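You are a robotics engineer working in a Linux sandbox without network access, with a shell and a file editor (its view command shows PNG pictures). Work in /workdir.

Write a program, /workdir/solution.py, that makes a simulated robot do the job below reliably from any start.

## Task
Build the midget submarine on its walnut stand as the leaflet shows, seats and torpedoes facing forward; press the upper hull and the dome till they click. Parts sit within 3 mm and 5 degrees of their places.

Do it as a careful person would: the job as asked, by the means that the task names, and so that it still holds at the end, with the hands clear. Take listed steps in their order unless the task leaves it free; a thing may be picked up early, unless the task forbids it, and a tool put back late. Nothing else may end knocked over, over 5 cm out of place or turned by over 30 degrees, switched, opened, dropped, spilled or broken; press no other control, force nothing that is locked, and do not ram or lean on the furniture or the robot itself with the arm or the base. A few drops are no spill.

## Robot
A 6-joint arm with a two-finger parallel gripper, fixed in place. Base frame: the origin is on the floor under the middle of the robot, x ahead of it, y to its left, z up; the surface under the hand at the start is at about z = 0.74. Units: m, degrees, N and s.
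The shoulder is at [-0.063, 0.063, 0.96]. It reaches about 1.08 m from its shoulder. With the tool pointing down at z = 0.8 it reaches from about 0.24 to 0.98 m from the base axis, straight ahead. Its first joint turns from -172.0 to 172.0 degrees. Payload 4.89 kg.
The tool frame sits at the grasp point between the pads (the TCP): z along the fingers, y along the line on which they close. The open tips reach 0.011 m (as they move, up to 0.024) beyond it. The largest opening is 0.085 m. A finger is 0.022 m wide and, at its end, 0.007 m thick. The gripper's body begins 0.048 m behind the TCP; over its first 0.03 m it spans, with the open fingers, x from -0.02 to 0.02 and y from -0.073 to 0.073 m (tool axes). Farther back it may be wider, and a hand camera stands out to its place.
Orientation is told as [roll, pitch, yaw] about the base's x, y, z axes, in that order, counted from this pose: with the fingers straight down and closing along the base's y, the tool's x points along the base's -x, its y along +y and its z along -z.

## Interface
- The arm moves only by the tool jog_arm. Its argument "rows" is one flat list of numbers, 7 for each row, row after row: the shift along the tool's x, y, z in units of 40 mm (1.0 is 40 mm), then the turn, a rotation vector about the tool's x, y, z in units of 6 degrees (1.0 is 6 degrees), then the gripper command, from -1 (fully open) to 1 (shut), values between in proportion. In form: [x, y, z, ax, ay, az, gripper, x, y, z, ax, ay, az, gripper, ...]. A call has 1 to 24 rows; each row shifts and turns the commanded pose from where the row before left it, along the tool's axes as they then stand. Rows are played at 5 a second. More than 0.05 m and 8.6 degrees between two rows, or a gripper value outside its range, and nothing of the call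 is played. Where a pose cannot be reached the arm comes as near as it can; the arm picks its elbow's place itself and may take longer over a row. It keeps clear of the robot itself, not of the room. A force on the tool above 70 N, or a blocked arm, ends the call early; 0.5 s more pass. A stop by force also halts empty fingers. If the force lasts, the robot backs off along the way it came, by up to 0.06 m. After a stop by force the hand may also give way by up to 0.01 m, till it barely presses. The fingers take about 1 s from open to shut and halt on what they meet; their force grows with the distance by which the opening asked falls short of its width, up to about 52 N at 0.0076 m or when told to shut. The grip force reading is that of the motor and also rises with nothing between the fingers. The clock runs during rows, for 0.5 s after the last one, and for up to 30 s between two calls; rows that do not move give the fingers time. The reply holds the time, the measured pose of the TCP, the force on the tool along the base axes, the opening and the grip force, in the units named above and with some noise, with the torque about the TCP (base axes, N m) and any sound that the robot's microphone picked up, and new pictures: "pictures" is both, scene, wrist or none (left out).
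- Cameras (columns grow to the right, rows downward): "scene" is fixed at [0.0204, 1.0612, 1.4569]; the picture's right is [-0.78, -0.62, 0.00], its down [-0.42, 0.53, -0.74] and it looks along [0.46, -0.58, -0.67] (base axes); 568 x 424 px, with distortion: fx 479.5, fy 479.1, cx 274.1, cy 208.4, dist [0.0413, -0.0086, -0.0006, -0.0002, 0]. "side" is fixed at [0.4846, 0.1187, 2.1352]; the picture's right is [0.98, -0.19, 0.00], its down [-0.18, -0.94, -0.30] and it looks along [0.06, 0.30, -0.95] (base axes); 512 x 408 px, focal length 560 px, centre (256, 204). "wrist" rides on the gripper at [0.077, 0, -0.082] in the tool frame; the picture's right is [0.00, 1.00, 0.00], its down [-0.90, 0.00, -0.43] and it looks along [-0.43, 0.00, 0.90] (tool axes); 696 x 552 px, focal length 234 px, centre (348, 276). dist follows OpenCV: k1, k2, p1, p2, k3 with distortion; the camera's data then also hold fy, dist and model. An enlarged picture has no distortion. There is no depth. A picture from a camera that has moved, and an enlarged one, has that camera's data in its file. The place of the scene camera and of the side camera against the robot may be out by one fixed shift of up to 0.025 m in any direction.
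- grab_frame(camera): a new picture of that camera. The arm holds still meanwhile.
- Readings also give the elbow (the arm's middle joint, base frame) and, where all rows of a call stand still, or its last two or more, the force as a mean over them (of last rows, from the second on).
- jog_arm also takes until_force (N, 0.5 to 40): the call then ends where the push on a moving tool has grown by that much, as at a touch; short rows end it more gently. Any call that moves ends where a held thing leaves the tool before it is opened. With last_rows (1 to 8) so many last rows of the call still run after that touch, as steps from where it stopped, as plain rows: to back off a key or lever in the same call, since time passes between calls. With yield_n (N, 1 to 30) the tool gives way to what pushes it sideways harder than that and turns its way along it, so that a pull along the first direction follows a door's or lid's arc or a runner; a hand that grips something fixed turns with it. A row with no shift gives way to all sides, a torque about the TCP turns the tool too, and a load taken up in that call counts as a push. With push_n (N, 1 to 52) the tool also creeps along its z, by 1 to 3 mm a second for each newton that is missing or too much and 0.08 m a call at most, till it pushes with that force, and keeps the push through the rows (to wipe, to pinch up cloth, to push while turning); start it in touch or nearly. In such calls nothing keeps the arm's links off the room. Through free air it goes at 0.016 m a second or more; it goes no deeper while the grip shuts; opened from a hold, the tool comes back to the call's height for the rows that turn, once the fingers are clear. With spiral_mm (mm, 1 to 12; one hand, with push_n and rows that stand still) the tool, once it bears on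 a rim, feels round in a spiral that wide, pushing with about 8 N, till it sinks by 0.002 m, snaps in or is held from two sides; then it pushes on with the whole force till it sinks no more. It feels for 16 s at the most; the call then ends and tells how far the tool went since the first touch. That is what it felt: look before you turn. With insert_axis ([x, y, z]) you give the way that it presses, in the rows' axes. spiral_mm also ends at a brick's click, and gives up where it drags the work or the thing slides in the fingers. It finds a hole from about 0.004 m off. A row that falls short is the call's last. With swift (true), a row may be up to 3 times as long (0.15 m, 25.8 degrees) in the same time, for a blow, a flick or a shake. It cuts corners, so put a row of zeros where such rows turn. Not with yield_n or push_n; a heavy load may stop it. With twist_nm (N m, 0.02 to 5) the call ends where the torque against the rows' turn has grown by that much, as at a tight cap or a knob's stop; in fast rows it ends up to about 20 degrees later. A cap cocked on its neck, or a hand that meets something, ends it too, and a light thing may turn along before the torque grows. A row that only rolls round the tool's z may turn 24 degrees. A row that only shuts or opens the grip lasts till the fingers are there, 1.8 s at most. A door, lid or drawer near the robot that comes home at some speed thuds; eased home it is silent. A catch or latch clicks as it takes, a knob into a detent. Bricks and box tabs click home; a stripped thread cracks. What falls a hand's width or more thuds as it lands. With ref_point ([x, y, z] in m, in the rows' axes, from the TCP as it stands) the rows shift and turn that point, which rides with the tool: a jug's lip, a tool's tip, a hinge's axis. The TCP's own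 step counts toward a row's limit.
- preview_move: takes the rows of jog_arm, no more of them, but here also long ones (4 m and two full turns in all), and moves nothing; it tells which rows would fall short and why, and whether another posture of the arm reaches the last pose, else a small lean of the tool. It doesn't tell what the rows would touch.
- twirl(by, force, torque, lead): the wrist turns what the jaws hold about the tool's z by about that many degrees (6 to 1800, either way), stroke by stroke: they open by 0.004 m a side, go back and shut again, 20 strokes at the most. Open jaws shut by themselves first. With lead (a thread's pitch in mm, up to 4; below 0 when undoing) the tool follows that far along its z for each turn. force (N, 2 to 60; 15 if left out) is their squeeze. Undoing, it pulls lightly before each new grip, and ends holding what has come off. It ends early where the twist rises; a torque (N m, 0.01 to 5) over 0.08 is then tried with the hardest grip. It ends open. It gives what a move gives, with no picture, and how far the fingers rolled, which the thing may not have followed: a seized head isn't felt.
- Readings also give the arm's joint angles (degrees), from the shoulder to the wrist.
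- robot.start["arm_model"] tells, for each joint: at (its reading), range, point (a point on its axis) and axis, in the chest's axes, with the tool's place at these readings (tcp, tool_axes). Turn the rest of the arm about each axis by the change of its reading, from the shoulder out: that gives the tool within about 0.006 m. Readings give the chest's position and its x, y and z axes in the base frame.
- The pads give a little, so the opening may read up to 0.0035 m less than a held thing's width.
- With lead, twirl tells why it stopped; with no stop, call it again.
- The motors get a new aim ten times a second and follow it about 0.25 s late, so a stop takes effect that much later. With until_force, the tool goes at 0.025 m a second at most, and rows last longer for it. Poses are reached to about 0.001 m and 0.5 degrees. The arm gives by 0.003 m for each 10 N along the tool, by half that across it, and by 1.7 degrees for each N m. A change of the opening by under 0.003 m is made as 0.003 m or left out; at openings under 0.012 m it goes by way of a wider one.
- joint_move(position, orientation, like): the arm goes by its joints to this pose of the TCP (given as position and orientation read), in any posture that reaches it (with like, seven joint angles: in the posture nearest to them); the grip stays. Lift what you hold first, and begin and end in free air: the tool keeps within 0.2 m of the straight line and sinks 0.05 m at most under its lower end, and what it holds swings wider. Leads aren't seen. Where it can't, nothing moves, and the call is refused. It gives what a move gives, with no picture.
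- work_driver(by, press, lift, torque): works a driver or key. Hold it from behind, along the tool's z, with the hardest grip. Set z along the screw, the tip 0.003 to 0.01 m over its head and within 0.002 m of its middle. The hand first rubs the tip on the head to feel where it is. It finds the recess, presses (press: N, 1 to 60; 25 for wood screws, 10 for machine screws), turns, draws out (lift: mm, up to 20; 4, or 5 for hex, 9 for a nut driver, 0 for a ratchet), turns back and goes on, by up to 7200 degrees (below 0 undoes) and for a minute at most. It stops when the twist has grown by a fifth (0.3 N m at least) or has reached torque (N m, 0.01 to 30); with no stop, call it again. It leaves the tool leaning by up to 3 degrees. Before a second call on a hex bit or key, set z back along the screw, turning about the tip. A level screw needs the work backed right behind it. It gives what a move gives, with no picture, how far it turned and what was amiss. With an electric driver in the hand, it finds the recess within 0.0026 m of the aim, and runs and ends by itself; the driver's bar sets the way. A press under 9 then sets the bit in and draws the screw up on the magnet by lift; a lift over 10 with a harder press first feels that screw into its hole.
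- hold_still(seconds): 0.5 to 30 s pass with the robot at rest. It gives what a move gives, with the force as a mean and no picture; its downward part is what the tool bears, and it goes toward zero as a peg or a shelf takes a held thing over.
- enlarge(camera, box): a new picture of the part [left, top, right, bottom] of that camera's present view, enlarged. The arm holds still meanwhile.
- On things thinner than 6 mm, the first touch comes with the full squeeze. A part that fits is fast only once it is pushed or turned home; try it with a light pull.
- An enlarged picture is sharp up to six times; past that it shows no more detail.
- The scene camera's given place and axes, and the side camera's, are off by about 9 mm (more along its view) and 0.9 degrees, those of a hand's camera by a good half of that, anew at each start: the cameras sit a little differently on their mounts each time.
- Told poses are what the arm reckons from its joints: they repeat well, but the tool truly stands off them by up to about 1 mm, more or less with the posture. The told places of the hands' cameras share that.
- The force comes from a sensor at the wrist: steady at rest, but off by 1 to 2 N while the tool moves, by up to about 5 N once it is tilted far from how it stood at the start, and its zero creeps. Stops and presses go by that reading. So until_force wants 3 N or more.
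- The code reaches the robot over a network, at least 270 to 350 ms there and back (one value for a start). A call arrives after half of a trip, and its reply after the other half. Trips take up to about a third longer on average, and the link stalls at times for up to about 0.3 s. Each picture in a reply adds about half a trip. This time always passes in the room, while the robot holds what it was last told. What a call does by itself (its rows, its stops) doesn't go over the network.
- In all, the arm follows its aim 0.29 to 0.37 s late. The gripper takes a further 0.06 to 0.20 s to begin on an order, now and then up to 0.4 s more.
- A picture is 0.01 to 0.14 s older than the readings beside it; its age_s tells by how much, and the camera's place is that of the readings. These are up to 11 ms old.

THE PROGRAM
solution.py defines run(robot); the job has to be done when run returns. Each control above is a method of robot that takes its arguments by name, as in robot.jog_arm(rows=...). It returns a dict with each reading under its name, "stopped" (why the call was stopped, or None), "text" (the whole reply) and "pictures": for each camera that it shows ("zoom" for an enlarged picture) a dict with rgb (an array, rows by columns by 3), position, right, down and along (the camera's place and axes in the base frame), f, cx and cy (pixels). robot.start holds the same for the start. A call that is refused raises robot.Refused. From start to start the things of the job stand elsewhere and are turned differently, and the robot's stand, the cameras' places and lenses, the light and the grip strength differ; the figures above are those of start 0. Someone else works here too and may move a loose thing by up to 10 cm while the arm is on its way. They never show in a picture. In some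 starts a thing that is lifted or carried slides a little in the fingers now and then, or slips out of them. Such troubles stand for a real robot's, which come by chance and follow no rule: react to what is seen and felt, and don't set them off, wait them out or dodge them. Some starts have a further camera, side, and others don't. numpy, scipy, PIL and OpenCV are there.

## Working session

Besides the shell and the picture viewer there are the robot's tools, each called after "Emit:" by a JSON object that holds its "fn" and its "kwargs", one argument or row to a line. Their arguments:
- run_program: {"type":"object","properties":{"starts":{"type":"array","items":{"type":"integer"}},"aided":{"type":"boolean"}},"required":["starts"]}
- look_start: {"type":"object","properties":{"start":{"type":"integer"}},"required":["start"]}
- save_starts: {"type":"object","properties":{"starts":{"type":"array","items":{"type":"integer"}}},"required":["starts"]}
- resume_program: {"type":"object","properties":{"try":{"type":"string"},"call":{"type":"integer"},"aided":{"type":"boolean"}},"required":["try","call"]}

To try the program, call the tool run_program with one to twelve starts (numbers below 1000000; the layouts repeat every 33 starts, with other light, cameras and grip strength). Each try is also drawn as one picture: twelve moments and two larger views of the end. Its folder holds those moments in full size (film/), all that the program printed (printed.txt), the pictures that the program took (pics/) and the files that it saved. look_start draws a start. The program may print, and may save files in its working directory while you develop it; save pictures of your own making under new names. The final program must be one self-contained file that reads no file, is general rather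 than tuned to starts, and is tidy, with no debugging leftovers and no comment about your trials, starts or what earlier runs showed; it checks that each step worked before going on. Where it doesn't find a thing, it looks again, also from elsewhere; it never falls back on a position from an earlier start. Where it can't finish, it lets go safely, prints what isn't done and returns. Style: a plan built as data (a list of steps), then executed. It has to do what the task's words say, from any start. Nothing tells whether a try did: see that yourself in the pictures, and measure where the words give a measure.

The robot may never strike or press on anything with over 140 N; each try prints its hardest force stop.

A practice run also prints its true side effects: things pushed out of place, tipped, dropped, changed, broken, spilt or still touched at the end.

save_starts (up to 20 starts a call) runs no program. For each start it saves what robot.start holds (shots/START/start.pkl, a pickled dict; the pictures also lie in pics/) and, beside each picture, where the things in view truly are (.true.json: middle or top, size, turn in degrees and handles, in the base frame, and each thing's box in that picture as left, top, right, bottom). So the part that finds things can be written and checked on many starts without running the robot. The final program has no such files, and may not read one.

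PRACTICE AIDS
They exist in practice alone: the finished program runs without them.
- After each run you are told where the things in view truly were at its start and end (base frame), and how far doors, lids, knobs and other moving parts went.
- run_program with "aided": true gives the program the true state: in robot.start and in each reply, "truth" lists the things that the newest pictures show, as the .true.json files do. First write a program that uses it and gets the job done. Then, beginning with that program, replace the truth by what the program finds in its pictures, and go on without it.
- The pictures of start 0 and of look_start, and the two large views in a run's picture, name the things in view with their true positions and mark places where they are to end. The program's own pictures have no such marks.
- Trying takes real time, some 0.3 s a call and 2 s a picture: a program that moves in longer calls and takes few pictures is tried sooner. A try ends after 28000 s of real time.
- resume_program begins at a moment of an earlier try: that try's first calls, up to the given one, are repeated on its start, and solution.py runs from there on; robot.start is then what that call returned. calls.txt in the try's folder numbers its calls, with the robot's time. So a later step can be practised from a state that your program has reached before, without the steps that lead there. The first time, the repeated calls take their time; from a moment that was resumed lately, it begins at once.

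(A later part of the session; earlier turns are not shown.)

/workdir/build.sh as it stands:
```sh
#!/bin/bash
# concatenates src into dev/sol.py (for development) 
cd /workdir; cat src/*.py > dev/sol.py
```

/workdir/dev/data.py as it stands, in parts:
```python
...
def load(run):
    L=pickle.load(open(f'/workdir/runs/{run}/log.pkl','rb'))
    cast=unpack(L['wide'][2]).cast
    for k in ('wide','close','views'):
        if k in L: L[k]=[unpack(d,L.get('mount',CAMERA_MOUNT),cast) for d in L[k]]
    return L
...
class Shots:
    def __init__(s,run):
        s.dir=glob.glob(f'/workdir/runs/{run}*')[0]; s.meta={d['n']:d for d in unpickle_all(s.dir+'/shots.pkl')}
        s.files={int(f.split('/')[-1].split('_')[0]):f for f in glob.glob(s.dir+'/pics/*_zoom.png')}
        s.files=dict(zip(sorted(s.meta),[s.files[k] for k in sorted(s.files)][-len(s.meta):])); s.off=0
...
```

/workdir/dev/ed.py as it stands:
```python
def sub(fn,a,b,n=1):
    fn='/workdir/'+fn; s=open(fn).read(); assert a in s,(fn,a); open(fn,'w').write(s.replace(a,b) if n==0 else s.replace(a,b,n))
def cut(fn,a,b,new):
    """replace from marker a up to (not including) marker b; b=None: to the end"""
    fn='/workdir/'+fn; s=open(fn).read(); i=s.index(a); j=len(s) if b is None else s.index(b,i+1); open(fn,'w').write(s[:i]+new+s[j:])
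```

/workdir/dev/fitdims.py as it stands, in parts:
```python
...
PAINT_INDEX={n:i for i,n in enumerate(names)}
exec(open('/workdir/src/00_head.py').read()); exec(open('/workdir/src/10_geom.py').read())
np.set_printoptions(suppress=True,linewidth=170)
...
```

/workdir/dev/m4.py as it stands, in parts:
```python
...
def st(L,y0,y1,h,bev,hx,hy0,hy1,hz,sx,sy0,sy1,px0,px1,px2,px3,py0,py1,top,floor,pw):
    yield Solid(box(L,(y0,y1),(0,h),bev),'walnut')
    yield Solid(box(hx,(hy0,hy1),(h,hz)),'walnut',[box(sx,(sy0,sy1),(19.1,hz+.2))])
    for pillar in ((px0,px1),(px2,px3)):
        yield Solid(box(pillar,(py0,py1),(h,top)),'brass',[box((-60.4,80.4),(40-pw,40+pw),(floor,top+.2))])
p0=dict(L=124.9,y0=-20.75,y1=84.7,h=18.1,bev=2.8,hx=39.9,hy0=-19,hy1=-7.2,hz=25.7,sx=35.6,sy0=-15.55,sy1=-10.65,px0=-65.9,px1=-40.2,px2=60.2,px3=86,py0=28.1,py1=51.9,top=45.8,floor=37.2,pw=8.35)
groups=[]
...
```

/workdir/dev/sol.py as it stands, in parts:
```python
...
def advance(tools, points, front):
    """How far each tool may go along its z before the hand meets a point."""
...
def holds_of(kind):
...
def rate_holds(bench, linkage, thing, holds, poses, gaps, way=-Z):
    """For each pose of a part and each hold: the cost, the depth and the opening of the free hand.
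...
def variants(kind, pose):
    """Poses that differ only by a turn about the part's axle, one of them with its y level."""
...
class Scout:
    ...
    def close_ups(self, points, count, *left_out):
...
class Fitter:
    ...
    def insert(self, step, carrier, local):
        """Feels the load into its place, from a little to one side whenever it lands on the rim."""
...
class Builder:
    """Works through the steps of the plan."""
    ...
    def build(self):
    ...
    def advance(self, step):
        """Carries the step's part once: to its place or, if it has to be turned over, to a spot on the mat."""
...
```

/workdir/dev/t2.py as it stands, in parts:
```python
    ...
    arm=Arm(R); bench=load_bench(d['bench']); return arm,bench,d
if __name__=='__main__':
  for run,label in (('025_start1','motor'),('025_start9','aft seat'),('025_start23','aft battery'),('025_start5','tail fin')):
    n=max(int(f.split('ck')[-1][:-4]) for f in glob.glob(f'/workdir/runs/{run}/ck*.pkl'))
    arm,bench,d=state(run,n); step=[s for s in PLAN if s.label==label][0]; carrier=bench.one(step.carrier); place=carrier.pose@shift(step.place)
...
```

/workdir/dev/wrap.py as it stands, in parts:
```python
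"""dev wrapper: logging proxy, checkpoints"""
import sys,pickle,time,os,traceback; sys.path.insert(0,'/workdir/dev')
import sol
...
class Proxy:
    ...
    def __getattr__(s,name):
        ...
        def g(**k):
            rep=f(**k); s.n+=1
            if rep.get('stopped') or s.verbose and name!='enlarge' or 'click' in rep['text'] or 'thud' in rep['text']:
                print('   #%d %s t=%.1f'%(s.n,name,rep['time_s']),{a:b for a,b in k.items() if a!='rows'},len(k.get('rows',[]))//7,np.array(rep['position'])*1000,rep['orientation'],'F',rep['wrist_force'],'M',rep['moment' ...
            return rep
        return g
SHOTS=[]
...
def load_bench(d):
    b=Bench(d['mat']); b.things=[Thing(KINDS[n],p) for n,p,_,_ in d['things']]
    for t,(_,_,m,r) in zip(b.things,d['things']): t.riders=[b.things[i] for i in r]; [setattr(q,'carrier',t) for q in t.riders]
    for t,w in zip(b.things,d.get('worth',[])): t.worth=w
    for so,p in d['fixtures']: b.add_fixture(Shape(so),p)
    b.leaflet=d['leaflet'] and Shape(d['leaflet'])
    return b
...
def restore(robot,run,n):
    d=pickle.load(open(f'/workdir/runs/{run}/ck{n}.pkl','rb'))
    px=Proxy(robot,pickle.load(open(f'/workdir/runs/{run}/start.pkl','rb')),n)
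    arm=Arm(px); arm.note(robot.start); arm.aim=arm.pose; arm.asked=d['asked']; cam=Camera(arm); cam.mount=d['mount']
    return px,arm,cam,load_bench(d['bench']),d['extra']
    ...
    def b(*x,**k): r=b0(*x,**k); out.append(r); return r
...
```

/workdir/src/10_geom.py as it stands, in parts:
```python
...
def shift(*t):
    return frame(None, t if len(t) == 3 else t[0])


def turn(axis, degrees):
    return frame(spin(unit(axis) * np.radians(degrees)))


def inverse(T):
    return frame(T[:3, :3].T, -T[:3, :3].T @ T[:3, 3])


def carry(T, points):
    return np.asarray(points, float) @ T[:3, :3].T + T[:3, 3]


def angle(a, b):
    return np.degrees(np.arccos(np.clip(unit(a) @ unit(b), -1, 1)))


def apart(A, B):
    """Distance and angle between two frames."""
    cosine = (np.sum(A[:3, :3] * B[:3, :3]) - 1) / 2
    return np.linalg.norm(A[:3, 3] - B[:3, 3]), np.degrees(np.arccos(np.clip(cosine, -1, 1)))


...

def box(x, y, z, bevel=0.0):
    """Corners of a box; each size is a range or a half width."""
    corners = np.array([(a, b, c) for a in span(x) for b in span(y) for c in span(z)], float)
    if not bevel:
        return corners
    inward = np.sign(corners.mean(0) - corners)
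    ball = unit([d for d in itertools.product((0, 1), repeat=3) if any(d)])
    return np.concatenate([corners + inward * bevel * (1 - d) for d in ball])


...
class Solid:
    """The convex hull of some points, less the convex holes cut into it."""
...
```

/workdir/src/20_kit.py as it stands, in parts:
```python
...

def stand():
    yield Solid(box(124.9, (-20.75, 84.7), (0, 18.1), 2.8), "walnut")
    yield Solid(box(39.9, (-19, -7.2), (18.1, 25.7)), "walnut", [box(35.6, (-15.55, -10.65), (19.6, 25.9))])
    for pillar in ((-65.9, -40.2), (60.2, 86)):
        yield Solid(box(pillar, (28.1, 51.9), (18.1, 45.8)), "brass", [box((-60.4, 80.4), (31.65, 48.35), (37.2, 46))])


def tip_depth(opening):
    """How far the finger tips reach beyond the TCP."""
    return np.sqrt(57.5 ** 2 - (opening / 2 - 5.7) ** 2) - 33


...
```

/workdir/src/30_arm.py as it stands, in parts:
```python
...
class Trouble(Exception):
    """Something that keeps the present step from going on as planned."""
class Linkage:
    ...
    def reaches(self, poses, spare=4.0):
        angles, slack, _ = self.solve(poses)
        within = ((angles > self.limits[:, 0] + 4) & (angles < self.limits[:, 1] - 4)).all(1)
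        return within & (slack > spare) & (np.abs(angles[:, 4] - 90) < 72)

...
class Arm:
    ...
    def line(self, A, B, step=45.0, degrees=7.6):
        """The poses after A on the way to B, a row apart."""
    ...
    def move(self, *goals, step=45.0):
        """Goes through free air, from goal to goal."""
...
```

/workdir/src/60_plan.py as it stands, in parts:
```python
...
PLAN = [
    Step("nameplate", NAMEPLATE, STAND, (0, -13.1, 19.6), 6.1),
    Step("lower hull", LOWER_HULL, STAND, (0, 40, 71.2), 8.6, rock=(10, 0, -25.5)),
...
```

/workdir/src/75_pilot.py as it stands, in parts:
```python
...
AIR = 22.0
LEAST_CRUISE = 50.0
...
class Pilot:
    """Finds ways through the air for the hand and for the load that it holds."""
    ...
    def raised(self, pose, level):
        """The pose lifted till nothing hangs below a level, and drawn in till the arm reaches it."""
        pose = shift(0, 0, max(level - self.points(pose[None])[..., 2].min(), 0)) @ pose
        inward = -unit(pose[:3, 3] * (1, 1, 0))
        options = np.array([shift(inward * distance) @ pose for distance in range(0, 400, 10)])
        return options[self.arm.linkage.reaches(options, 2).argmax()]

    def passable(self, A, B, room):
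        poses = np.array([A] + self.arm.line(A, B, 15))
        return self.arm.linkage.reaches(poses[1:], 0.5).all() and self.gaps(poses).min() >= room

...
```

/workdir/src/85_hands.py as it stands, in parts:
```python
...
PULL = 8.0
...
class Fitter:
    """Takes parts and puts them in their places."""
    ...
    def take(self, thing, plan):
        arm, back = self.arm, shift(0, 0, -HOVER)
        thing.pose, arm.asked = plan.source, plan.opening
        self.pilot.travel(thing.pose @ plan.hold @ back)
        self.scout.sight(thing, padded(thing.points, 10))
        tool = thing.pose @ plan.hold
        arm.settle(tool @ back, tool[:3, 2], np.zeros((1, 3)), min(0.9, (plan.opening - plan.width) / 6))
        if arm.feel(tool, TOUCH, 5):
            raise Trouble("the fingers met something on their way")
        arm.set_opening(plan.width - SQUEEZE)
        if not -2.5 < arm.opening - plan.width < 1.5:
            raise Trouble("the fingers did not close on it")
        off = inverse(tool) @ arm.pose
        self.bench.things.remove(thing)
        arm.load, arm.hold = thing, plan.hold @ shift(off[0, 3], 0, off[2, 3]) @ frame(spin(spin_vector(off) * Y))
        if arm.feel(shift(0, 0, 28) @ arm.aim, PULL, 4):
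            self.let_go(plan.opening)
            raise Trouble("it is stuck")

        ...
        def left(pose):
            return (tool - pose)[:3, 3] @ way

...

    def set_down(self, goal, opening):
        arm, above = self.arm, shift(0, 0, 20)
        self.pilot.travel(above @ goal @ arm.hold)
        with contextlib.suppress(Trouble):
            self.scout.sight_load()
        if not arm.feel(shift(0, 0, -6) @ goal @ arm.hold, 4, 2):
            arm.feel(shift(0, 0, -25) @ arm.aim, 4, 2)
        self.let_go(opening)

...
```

View /tmp/a.png

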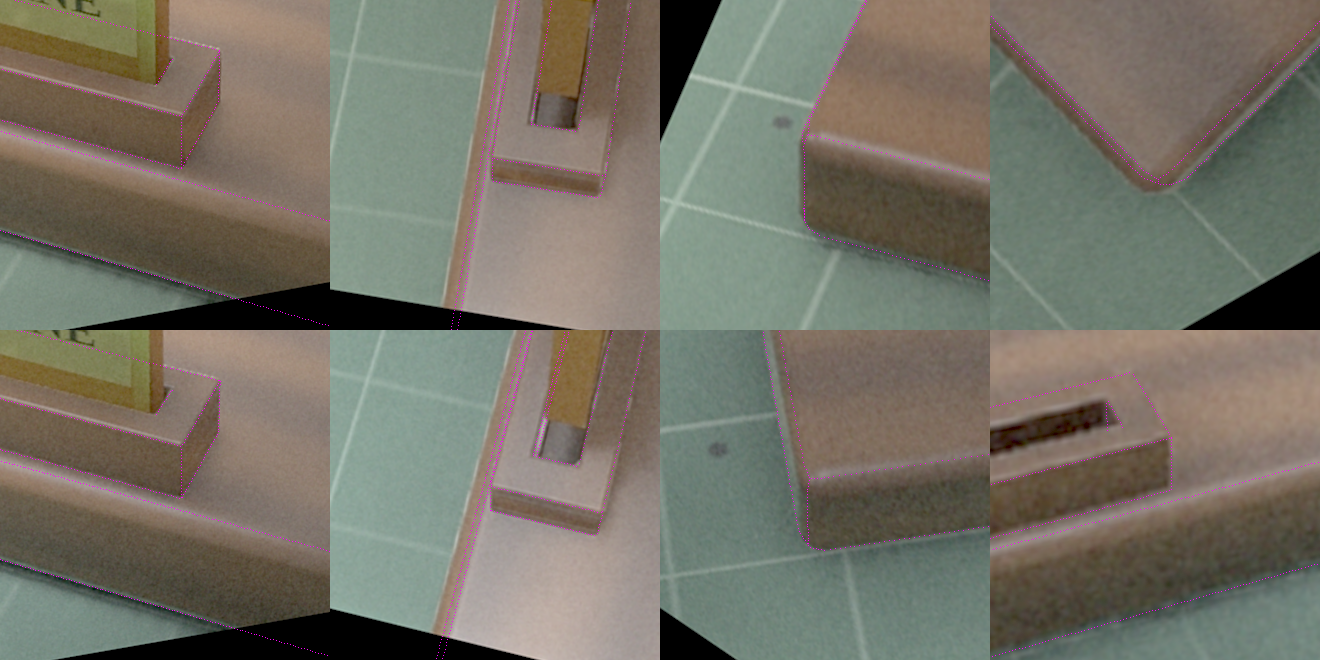

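```bash
cd /workdir && python - <<'E'
import sys; sys.path.insert(0,'/workdir/dev')
from ed import *
sub('src/10_geom.py','def box(x, y, z, bevel=0.0):','def box(x, y, z, bevel=0.0, facets=2):')
sub('src/10_geom.py','itertools.product((0, 1), repeat=3) if any(d)])','itertools.product(range(facets), repeat=3) if max(d) == facets - 1])')
sub('dev/m4.py',"(0,h),bev),'walnut')","(0,h),bev,3),'walnut')")
sub('dev/m4.py',"L=124.9,y0=-20.75,y1=84.7,h=18.1,bev=2.8","L=125,y0=-22.2,y1=85.5,h=18.1,bev=3.6")
E
./build.sh; cd dev; python m4.py | tail -5; sed -i 's/y0=-22.2,y1=85.5,h=18.1,bev=3.6/y0=-21.8,y1=86.2,h=18.1,bev=3/' m4.py; python m4.py | tail -5
```

```text
st L=124.84(0.15) y0=-21.80(0.14) y1=84.86(0.19) h=18.13(0.20) bev=3.14(0.31) hx=39.78(0.13) hy0=-18.81(0.13) hy1=-7.23(0.15) hz=25.65(0.19) sx=35.43(0.26) sy0=-15.63(0.19) sy1=-10.53(0.17) px0=-65.82(0.21) px1=-40.33(0.16) px2=60.21(0.23) px3=85.80(0.18) py0=28.19(0.12) py1=51.89(0.15) top=45.64(0.19) floor=37.43(0.20) pw=8.32(0.10) sup 0.74 drift rms [0.09 0.09 0.07]
t[ 0.15 -0.2  -0.07] r[ 0.01 -0.    0.05]
t[ 0.04 -0.02 -0.14] r[ 0.   -0.   -0.03]
t[ 0.01 -0.21  0.02] r[-0.   -0.    0.03]
t[ 0.   -0.09 -0.05] r[0.01 0.   0.02]
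st L=124.83(0.15) y0=-21.79(0.14) y1=84.86(0.19) h=18.12(0.20) bev=3.07(0.31) hx=39.78(0.13) hy0=-18.78(0.13) hy1=-7.23(0.15) hz=25.65(0.19) sx=35.44(0.26) sy0=-15.61(0.19) sy1=-10.52(0.17) px0=-65.82(0.21) px1=-40.34(0.16) px2=60.21(0.23) px3=85.80(0.18) py0=28.20(0.12) py1=51.90(0.15) top=45.65(0.19) floor=37.44(0.20) pw=8.33(0.10) sup 0.74 drift rms [0.09 0.09 0.07]
t[ 0.15 -0.21 -0.07] r[ 0.01 -0.    0.05]
t[ 0.05 -0.03 -0.15] r[ 0.   -0.   -0.03]
t[ 0.01 -0.22  0.01] r[-0.   -0.    0.03]
t[-0.   -0.1  -0.06] r[0.01 0.   0.02]
```

```bash
cd /workdir && cat > /tmp/e.py <<'E'
import sys; sys.path.insert(0,'/workdir/dev')
from ed import *
cut('src/20_kit.py','def stand():','def tip_depth','''def stand():
    yield Solid(box(124.85, (-21.8, 84.85), (0, 18.1), 3.1, 3), "walnut")
    yield Solid(box(39.8, (-18.85, -7.25), (18.1, 25.65)), "walnut", [box(35.45, (-15.6, -10.55), (19.3, 25.9))])
    for pillar in ((-65.8, -40.25), (60.25, 85.8)):
        yield Solid(box(pillar, (28.15, 51.85), (18.1, 45.7)), "brass", [box((-60.4, 80.4), (31.65, 48.35), (37.4, 46))])


''')
sub('src/60_plan.py','(0, -13.1, 19.6), 6.1','(0, -13.05, 19.3), 6.4')
cut('src/75_pilot.py','    def passable(',None,'''    def path_gaps(self, *goals, step=12):
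        """The room along a path; there is none where the arm does not reach."""
        poses = np.array([goals[0]] + [pose for A, B in zip(goals, goals[1:]) for pose in self.arm.line(A, B, step)])
        return np.where(self.arm.linkage.reaches(poses, 0.5), self.gaps(poses), -99)

    def way_out(self, pose):
        """A pose near this one from which the hand can rise freely: another one only under an overhang."""
        def tightness(out):
            gaps = self.path_gaps(pose, out, self.raised(out, self.bench.mat[2, 3] + 130), step=7)
            return gaps.min() < room - 1.5, np.sum(np.maximum(8 - gaps, 0) ** 2) + apart(pose, out)[0] / 8

        room = min(self.gaps(pose[None])[0], 8)
        if not tightness(pose)[0]:
            return pose
        sides = [-pose[:3, 2]] + [carry(turn(Z, yaw), X) for yaw in range(0, 360, 45)]
        return min([pose] + [shift(side * distance) @ pose for distance in (20, 45, 80) for side in sides], key=tightness)

    def travel(self, goal):
        """Goes up, across and down again, no higher than need be."""
        start = self.arm.pose
        leave, enter = self.way_out(start), self.way_out(goal)
        room = np.minimum(self.gaps(np.array([start, goal])), 8) - 3
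        for height in np.arange(LEAST_CRUISE, 420, 25):
            up, over = (self.raised(pose, self.bench.mat[2, 3] + height) for pose in (leave, enter))
            if (self.path_gaps(up, over).min() >= AIR - 1 and self.path_gaps(start, leave, up).min() >= room[0]
                    and self.path_gaps(over, enter, goal).min() >= room[1]):
                return self.arm.move(leave, up, over, enter, goal)
        raise Trouble("there is no clear way there")
''')
sub('src/85_hands.py','''        if arm.feel(shift(0, 0, 28) @ arm.aim, PULL, 4):''','''        lifts = np.array([shift(0, 0, height) @ arm.aim for height in range(28, 4, -2)])
        if arm.feel(lifts[np.argmax(self.pilot.gaps(lifts, 8).round())], PULL, 4):''')
sub('dev/wrap.py','''            return rep
        return g''','''            odd=[l for l in rep['text'].split('\\n') if l.split(':')[0] not in USUAL and not l.startswith('stopped')]
            if odd and name=='jog_arm': print('   #%d ODD'%s.n,odd,[k for k in rep if k not in s.start and k not in USUAL])
            return rep
        return g
USUAL={'time_s','position','orientation','wrist_force','mean force','moment','opening','finger_force','joint angles','elbow','chest position','chest axes',''}''')
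E
python /tmp/e.py; ./build.sh; sed -n 28,50p runs/016_start9/printed.txt | cut -c1-200
cat > dev/kin.py <<'E'
"""kinematic dry run of the whole plan from a checkpoint, no vision, no physics"""
from wrap import *
import glob
def state(run,n=None):
    run=glob.glob(f'/workdir/runs/{run}*')[0]
    if n is None: n=min(int(f.split('ck')[-1][:-4]) for f in glob.glob(f'{run}/ck*.pkl'))
    d=pickle.load(open(f'{run}/ck{n}.pkl','rb')); st=pickle.load(open(f'{run}/start.pkl','rb'))
    class R: start=st; n=0
    return KArm(R),load_bench(d['bench']),d
class KArm(Arm):
    rows=0; worst=99
    def play(s,poses,rest=0,**o):
        s.rows+=len(poses)+rest+4
        if len(poses):
            if not s.linkage.reaches(np.array(poses),0).all(): print('     !! unreachable rows',traceback.extract_stack(limit=3)[0].name)
            s.pose=s.aim=poses[-1]
        s.opening=max(s.asked,getattr(s,'width',0))
    def settle(s,goal,*a): s.play([goal])
    def press(s,*a): return s.pose
    def feel(s,goal,force,step):
        f=sys._getframe(1).f_code.co_name
        if f=='set_down': s.play(s.line(s.aim,shift(0,0,6)@goal,step)); return True
        s.play(s.line(s.aim,goal,step)); return f=='click'
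class KCam(Camera):
    def frame_up(s,*a): pass
class KScout(Scout):
    def examine(s,t): s.close_ups(t.points,2,t)
    def sight(s,*a): pass
    def sight_load(s): return False
    def measure(s,t,v): return t.pose
    def take_stock(s,*a): pass
class KFit(Fitter):
    def take(s,thing,plan):
        s.log.append('%s%s(%.1f %d>%d w%d/%d)'%(thing.kind.name,'' if plan.final else '*',plan.cost,angle((plan.source@plan.hold)[:3,2],-Z),angle((plan.goal@plan.hold)[:3,2],-Z),plan.width,plan.opening)) if plan.cost>s.show or not plan.final else 0
        s.arm.width=plan.width; Fitter.take(s,thing,plan)
    def seat(s,step,tool,*a): s.arm.pose=s.arm.aim=tool; return True
    def let_go(s,o): s.arm.width=0; Fitter.let_go(s,o)
    def click(s,*a): Fitter.click(s,*a); s.arm.clicks+=1; return True
def dry(run,n=None,show=1.5,edit=None):
    arm,bench,d=state(run,n); cam=KCam(arm); cam.mount=d['mount']; b=Builder(KScout(cam,Pilot(arm,bench))); b.fitter=KFit(b.scout); b.fitter.log=[]; b.fitter.show=show
    b.done={k:bench.things[i] for k,i in (d['extra'] or {}).items()}; b.surveyed=True; sol.TRIES_PER_STEP=5; t=time.process_time()
    if edit: edit(bench)
    b.build(); print(run,'left',len(b.left()),'rows %ds cpu %ds'%(arm.rows/5,time.process_time()-t),' '.join(b.fitter.log)); return b
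if __name__=='__main__':
    for r in sys.argv[1:]: dry(r)
E
cd dev; python kin.py 025_start1 025_start5 025_start9 025_start23
```

```text
   #221 jog_arm t=417.1 {'push_n': 12, 'spiral_mm': 4} 3 [619.3 524.6 830.2] [1.3, 0.8, 130.9] F [0.0, -1.2, 5.2] M [-0.18, -0.08, -0.01] op 0.0477 42.4 | None []
time_s: 417.1
position: [0.6193, 0.5246, 0.8302]
orientation: [1.3, 0.8, 130.9]
wrist_force: [0.0, -1.2, 5.2]
mean force: [-0.51, 0.38, 6.15]
moment: [-0.18, -0.08, -0.01]
opening: 0.0477
finger_force: 42.4
joint angles: [33.4, 47.0, 0.0, 69.7, 115.5, 91.0, -97.5]
elbow: [0.316, 0.1771, 1.25]
joints allow a turn about the tool's z of: [270.0, -70.0]
the tool went since the first touch: [-0.0098, -0.0025, -0.0032]
chest position: [0.0, -0.0001, 0.9598]
chest axes: [[1.0, 0.0, 0.0001], [0.0, 1.0, 0.0001], [-0.0001, -0.0001, 1.0]]
  in t[-3.53 -7.58 -1.84] r[-0.54 -0.22 -4.13] [ 0.  -1.2  5.2]
   #222 jog_arm t=418.8 {} 4 [619.3 524.6 830.2] [1.3, 0.8, 130.9] F [1.2, -1.3, 3.7] M [-0.17, -0.09, 0.01] op 0.0477 42.9 | None []
    sight_load #223: t[-0.17  0.03 -0.02] r[0.01 0.22 0.13] sup 0.55 len 2114 drift [-0.02 -0.06 -0.09]
   #224 jog_arm t=421.7 {} 2 [619.3 524.6 830.1] [1.3, 0.8, 130.9] F [0.3, 0.3, -0.7] M [-0.03, 0.07, 0.01] op 0.0544 0.0 | None []
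   #225 jog_arm t=423.6 {} 5 [619.2 526.  859.8] [1.3, 0.8, 130.9] F [-0.5, 0.8, 0.0] M [-0.13, -0.02, 0.0] op 0.0544 0.0 | None []
025_start1 left 0 rows 700s cpu 31s motor(2.2 30>30 w21/31) battery*(13.7 44>45 w25/35) battery(4.8 60>29 w25/35)
starboard torpedo: the arm fell short of its aim
starboard torpedo: the arm fell short of its aim
starboard torpedo: the arm fell short of its aim
starboard torpedo: the arm fell short of its aim
starboard torpedo: the arm fell short of its aim
025_start5 left 1 rows 840s cpu 30s battery*(13.7 45>45 w25/35) battery(4.8 59>29 w25/35) seat*(6.1 0>0 w21/31) tail fin(2.1 29>30 w12/23)
025_start9 left 2 rows 755s cpu 26s battery*(13.7 44>45 w25/35) battery(4.8 59>29 w25/35) seat(2.9 14>14 w21/31) bulkhead(2.4 14>14 w39/49) torpedo*(4.8 17>14 w18/28) torpedo*(4.7 15>14 w18/28) torpedo*(4.2 0>0 w18/28) torpedo*(4.2 0>0 w18/28) torpedo*(4.2 0>0 w18/28)
025_start23 left 0 rows 678s cpu 20s battery(2.5 30>30 w25/35)
```

```bash
cd /workdir/dev && cat > t3.py <<'E'
from kin import *
for run in ('025_start9','025_start5'):
    P=sol.PLAN[:]; del sol.PLAN[-2:]
    b=dry(run,show=99); sol.PLAN[:]=P; bench,arm=b.bench,b.arm
    for step in P[-2:]:
        carrier=bench.one(step.carrier); place=carrier.pose@shift(step.place)
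        part=min([t for t in bench.things if t.kind is step.kind and not t.carrier],key=lambda t:apart(t.pose,place)[0])
        goals=np.array(variants(step.kind,place)); holds=holds_of(part.kind)
        put=rate_holds(bench,arm.linkage,part,holds,goals,RELEASE_GAPS); take=rate_holds(bench,arm.linkage,part,holds,np.array(variants(part.kind,part.pose)),PICK_GAPS)
        print(step.label,np.linalg.norm(place[:2,3]).round(),'take',take.cost.min().round(1))
        for k in np.argsort(put.cost.ravel())[:12:2]:
            g,h=np.unravel_index(k,put.cost.shape); T=inverse(place)@goals[g]@holds.frames[h]
            print('   %.1f'%put.cost[g,h],'z',T[:3,2].round(2),'x',T[:3,0].round(1),'depth',(put.depth[g,h]-holds.least[h]).round(1),put.opening[g,h])
try: b.advance(P[-2]); b.advance(P[-1])
except Trouble: traceback.print_exc()
E
python t3.py
```

```text
025_start9 left 0 rows 632s cpu 24s battery*(13.7 44>45 w25/35)
port torpedo 865.0 take 0.0
   inf z [-0.  0.  1.] x [ 1.  0. -0.] depth inf inf
   inf z [0.26 0.   0.97] x [ 1.   0.  -0.3] depth inf inf
   inf z [0.5  0.   0.87] x [ 0.9  0.  -0.5] depth inf inf
   inf z [0.71 0.   0.71] x [ 0.7  0.  -0.7] depth inf inf
   inf z [0.87 0.   0.5 ] x [ 0.5 -0.  -0.9] depth inf inf
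   inf z [ 0.87  0.   -0.5 ] x [-0.5 -0.  -0.9] depth inf inf
starboard torpedo 772.0 take 0.0
   0.6 z [ 0.    0.34 -0.94] x [-1. -0.  0.] depth 3.1 24.0
   0.6 z [ 0.    0.34 -0.94] x [ 1.  0. -0.] depth 3.1 24.0
   0.8 z [-0.26  0.33 -0.91] x [ 1.   0.1 -0.2] depth 3.2 24.0
   0.8 z [-0.26  0.33 -0.91] x [ 1.   0.1 -0.2] depth 3.2 24.0
   0.9 z [ 0.26  0.33 -0.91] x [ 1.  -0.1  0.2] depth 3.0 24.0
   0.9 z [ 0.26  0.33 -0.91] x [-1.   0.1 -0.2] depth 3.0 24.0
025_start5 left 0 rows 656s cpu 19s battery*(13.7 45>45 w25/35) seat*(6.1 0>0 w21/31)
port torpedo 814.0 take 0.0
   0.6 z [ 0.   -0.34 -0.94] x [ 1. -0. -0.] depth 3.2 24.0
   0.6 z [ 0.   -0.34 -0.94] x [ 1. -0. -0.] depth 3.2 24.0
   0.8 z [-0.26 -0.33 -0.91] x [ 1.  -0.1 -0.2] depth 3.4 24.0
   0.8 z [-0.26 -0.33 -0.91] x [ 1.  -0.1 -0.2] depth 3.4 24.0
   0.9 z [ 0.26 -0.33 -0.91] x [-1.  -0.1 -0.2] depth 3.0 24.0
   0.9 z [ 0.26 -0.33 -0.91] x [-1.  -0.1 -0.2] depth 3.0 24.0
starboard torpedo 720.0 take 0.0
   0.6 z [-0.    0.34 -0.94] x [ 1. -0. -0.] depth 3.2 24.0
   0.6 z [-0.    0.34 -0.94] x [ 1. -0. -0.] depth 3.2 24.0
   0.8 z [-0.26  0.33 -0.91] x [ 1.   0.1 -0.2] depth 3.2 24.0
   0.8 z [-0.26  0.33 -0.91] x [-1.  -0.1  0.2] depth 3.2 24.0
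   0.9 z [ 0.26  0.33 -0.91] x [ 1.  -0.1  0.2] depth 3.0 24.0
   0.9 z [ 0.26  0.33 -0.91] x [-1.   0.1 -0.2] depth 3.0 24.0Traceback (most recent call last):
  File "/workdir/dev/t3.py", line 14, in <module>
    try: b.advance(P[-2]); b.advance(P[-1])
                           ~~~~~~~~~^^^^^^^
  File "/workdir/dev/sol.py", line 2103, in advance
    fitter.insert(step, carrier, local)
    ~~~~~~~~~~~~~^^^^^^^^^^^^^^^^^^^^^^
  File "/workdir/dev/sol.py", line 1958, in insert
    self.pilot.travel(back @ carrier.pose @ local @ arm.hold)
    ~~~~~~~~~~~~~~~~~^^^^^^^^^^^^^^^^^^^^^^^^^^^^^^^^^^^^^^^^
  File "/workdir/dev/sol.py", line 1699, in travel
    return self.arm.move(leave, up, over, enter, goal)
           ~~~~~~~~~~~~~^^^^^^^^^^^^^^^^^^^^^^^^^^^^^^
  File "/workdir/dev/sol.py", line 606, in move
    raise Trouble(stopped or "the arm fell short of its aim")
sol.Trouble: the arm fell short of its aim
```

```bash
cd /workdir; wc -l src/*.py; cat solution.py; cat build.sh
```

```text
    16 src/00_head.py
   264 src/10_geom.py
   188 src/20_kit.py
   177 src/30_arm.py
   198 src/40_camera.py
   104 src/50_fit.py
   269 src/55_search.py
    69 src/58_ground.py
    77 src/60_plan.py
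    77 src/65_world.py
   194 src/70_holds.py
    67 src/75_pilot.py
   204 src/80_scout.py
   150 src/85_hands.py
    62 src/90_build.py
  2116 total
import sys; sys.path.insert(0,'/workdir/dev')
from wrap import *
RUN,CALL=None,94
def run(robot):
    tolog(); verbose(); done=None
    if RUN: robot,arm,cam,bench,done=restore(robot,RUN,CALL); scout=Scout(cam,Pilot(arm,bench)); scout.n_stock=1
    else: robot=Proxy(robot); arm=Arm(robot); cam=Camera(arm); bench=Bench(find_mat(arm,cam)); scout=Scout(cam,Pilot(arm,bench))
    b=Builder(scout); b.surveyed=bool(RUN); b.done={k:bench.things[i] for k,i in (done or {}).items()}
    sol.TRIES_PER_STEP=4
    try: b.build()
    except Exception: traceback.print_exc(file=sys.stdout)
#!/bin/bash
# concatenates src into dev/sol.py (for development) 
cd /workdir; cat src/*.py > dev/sol.py
```

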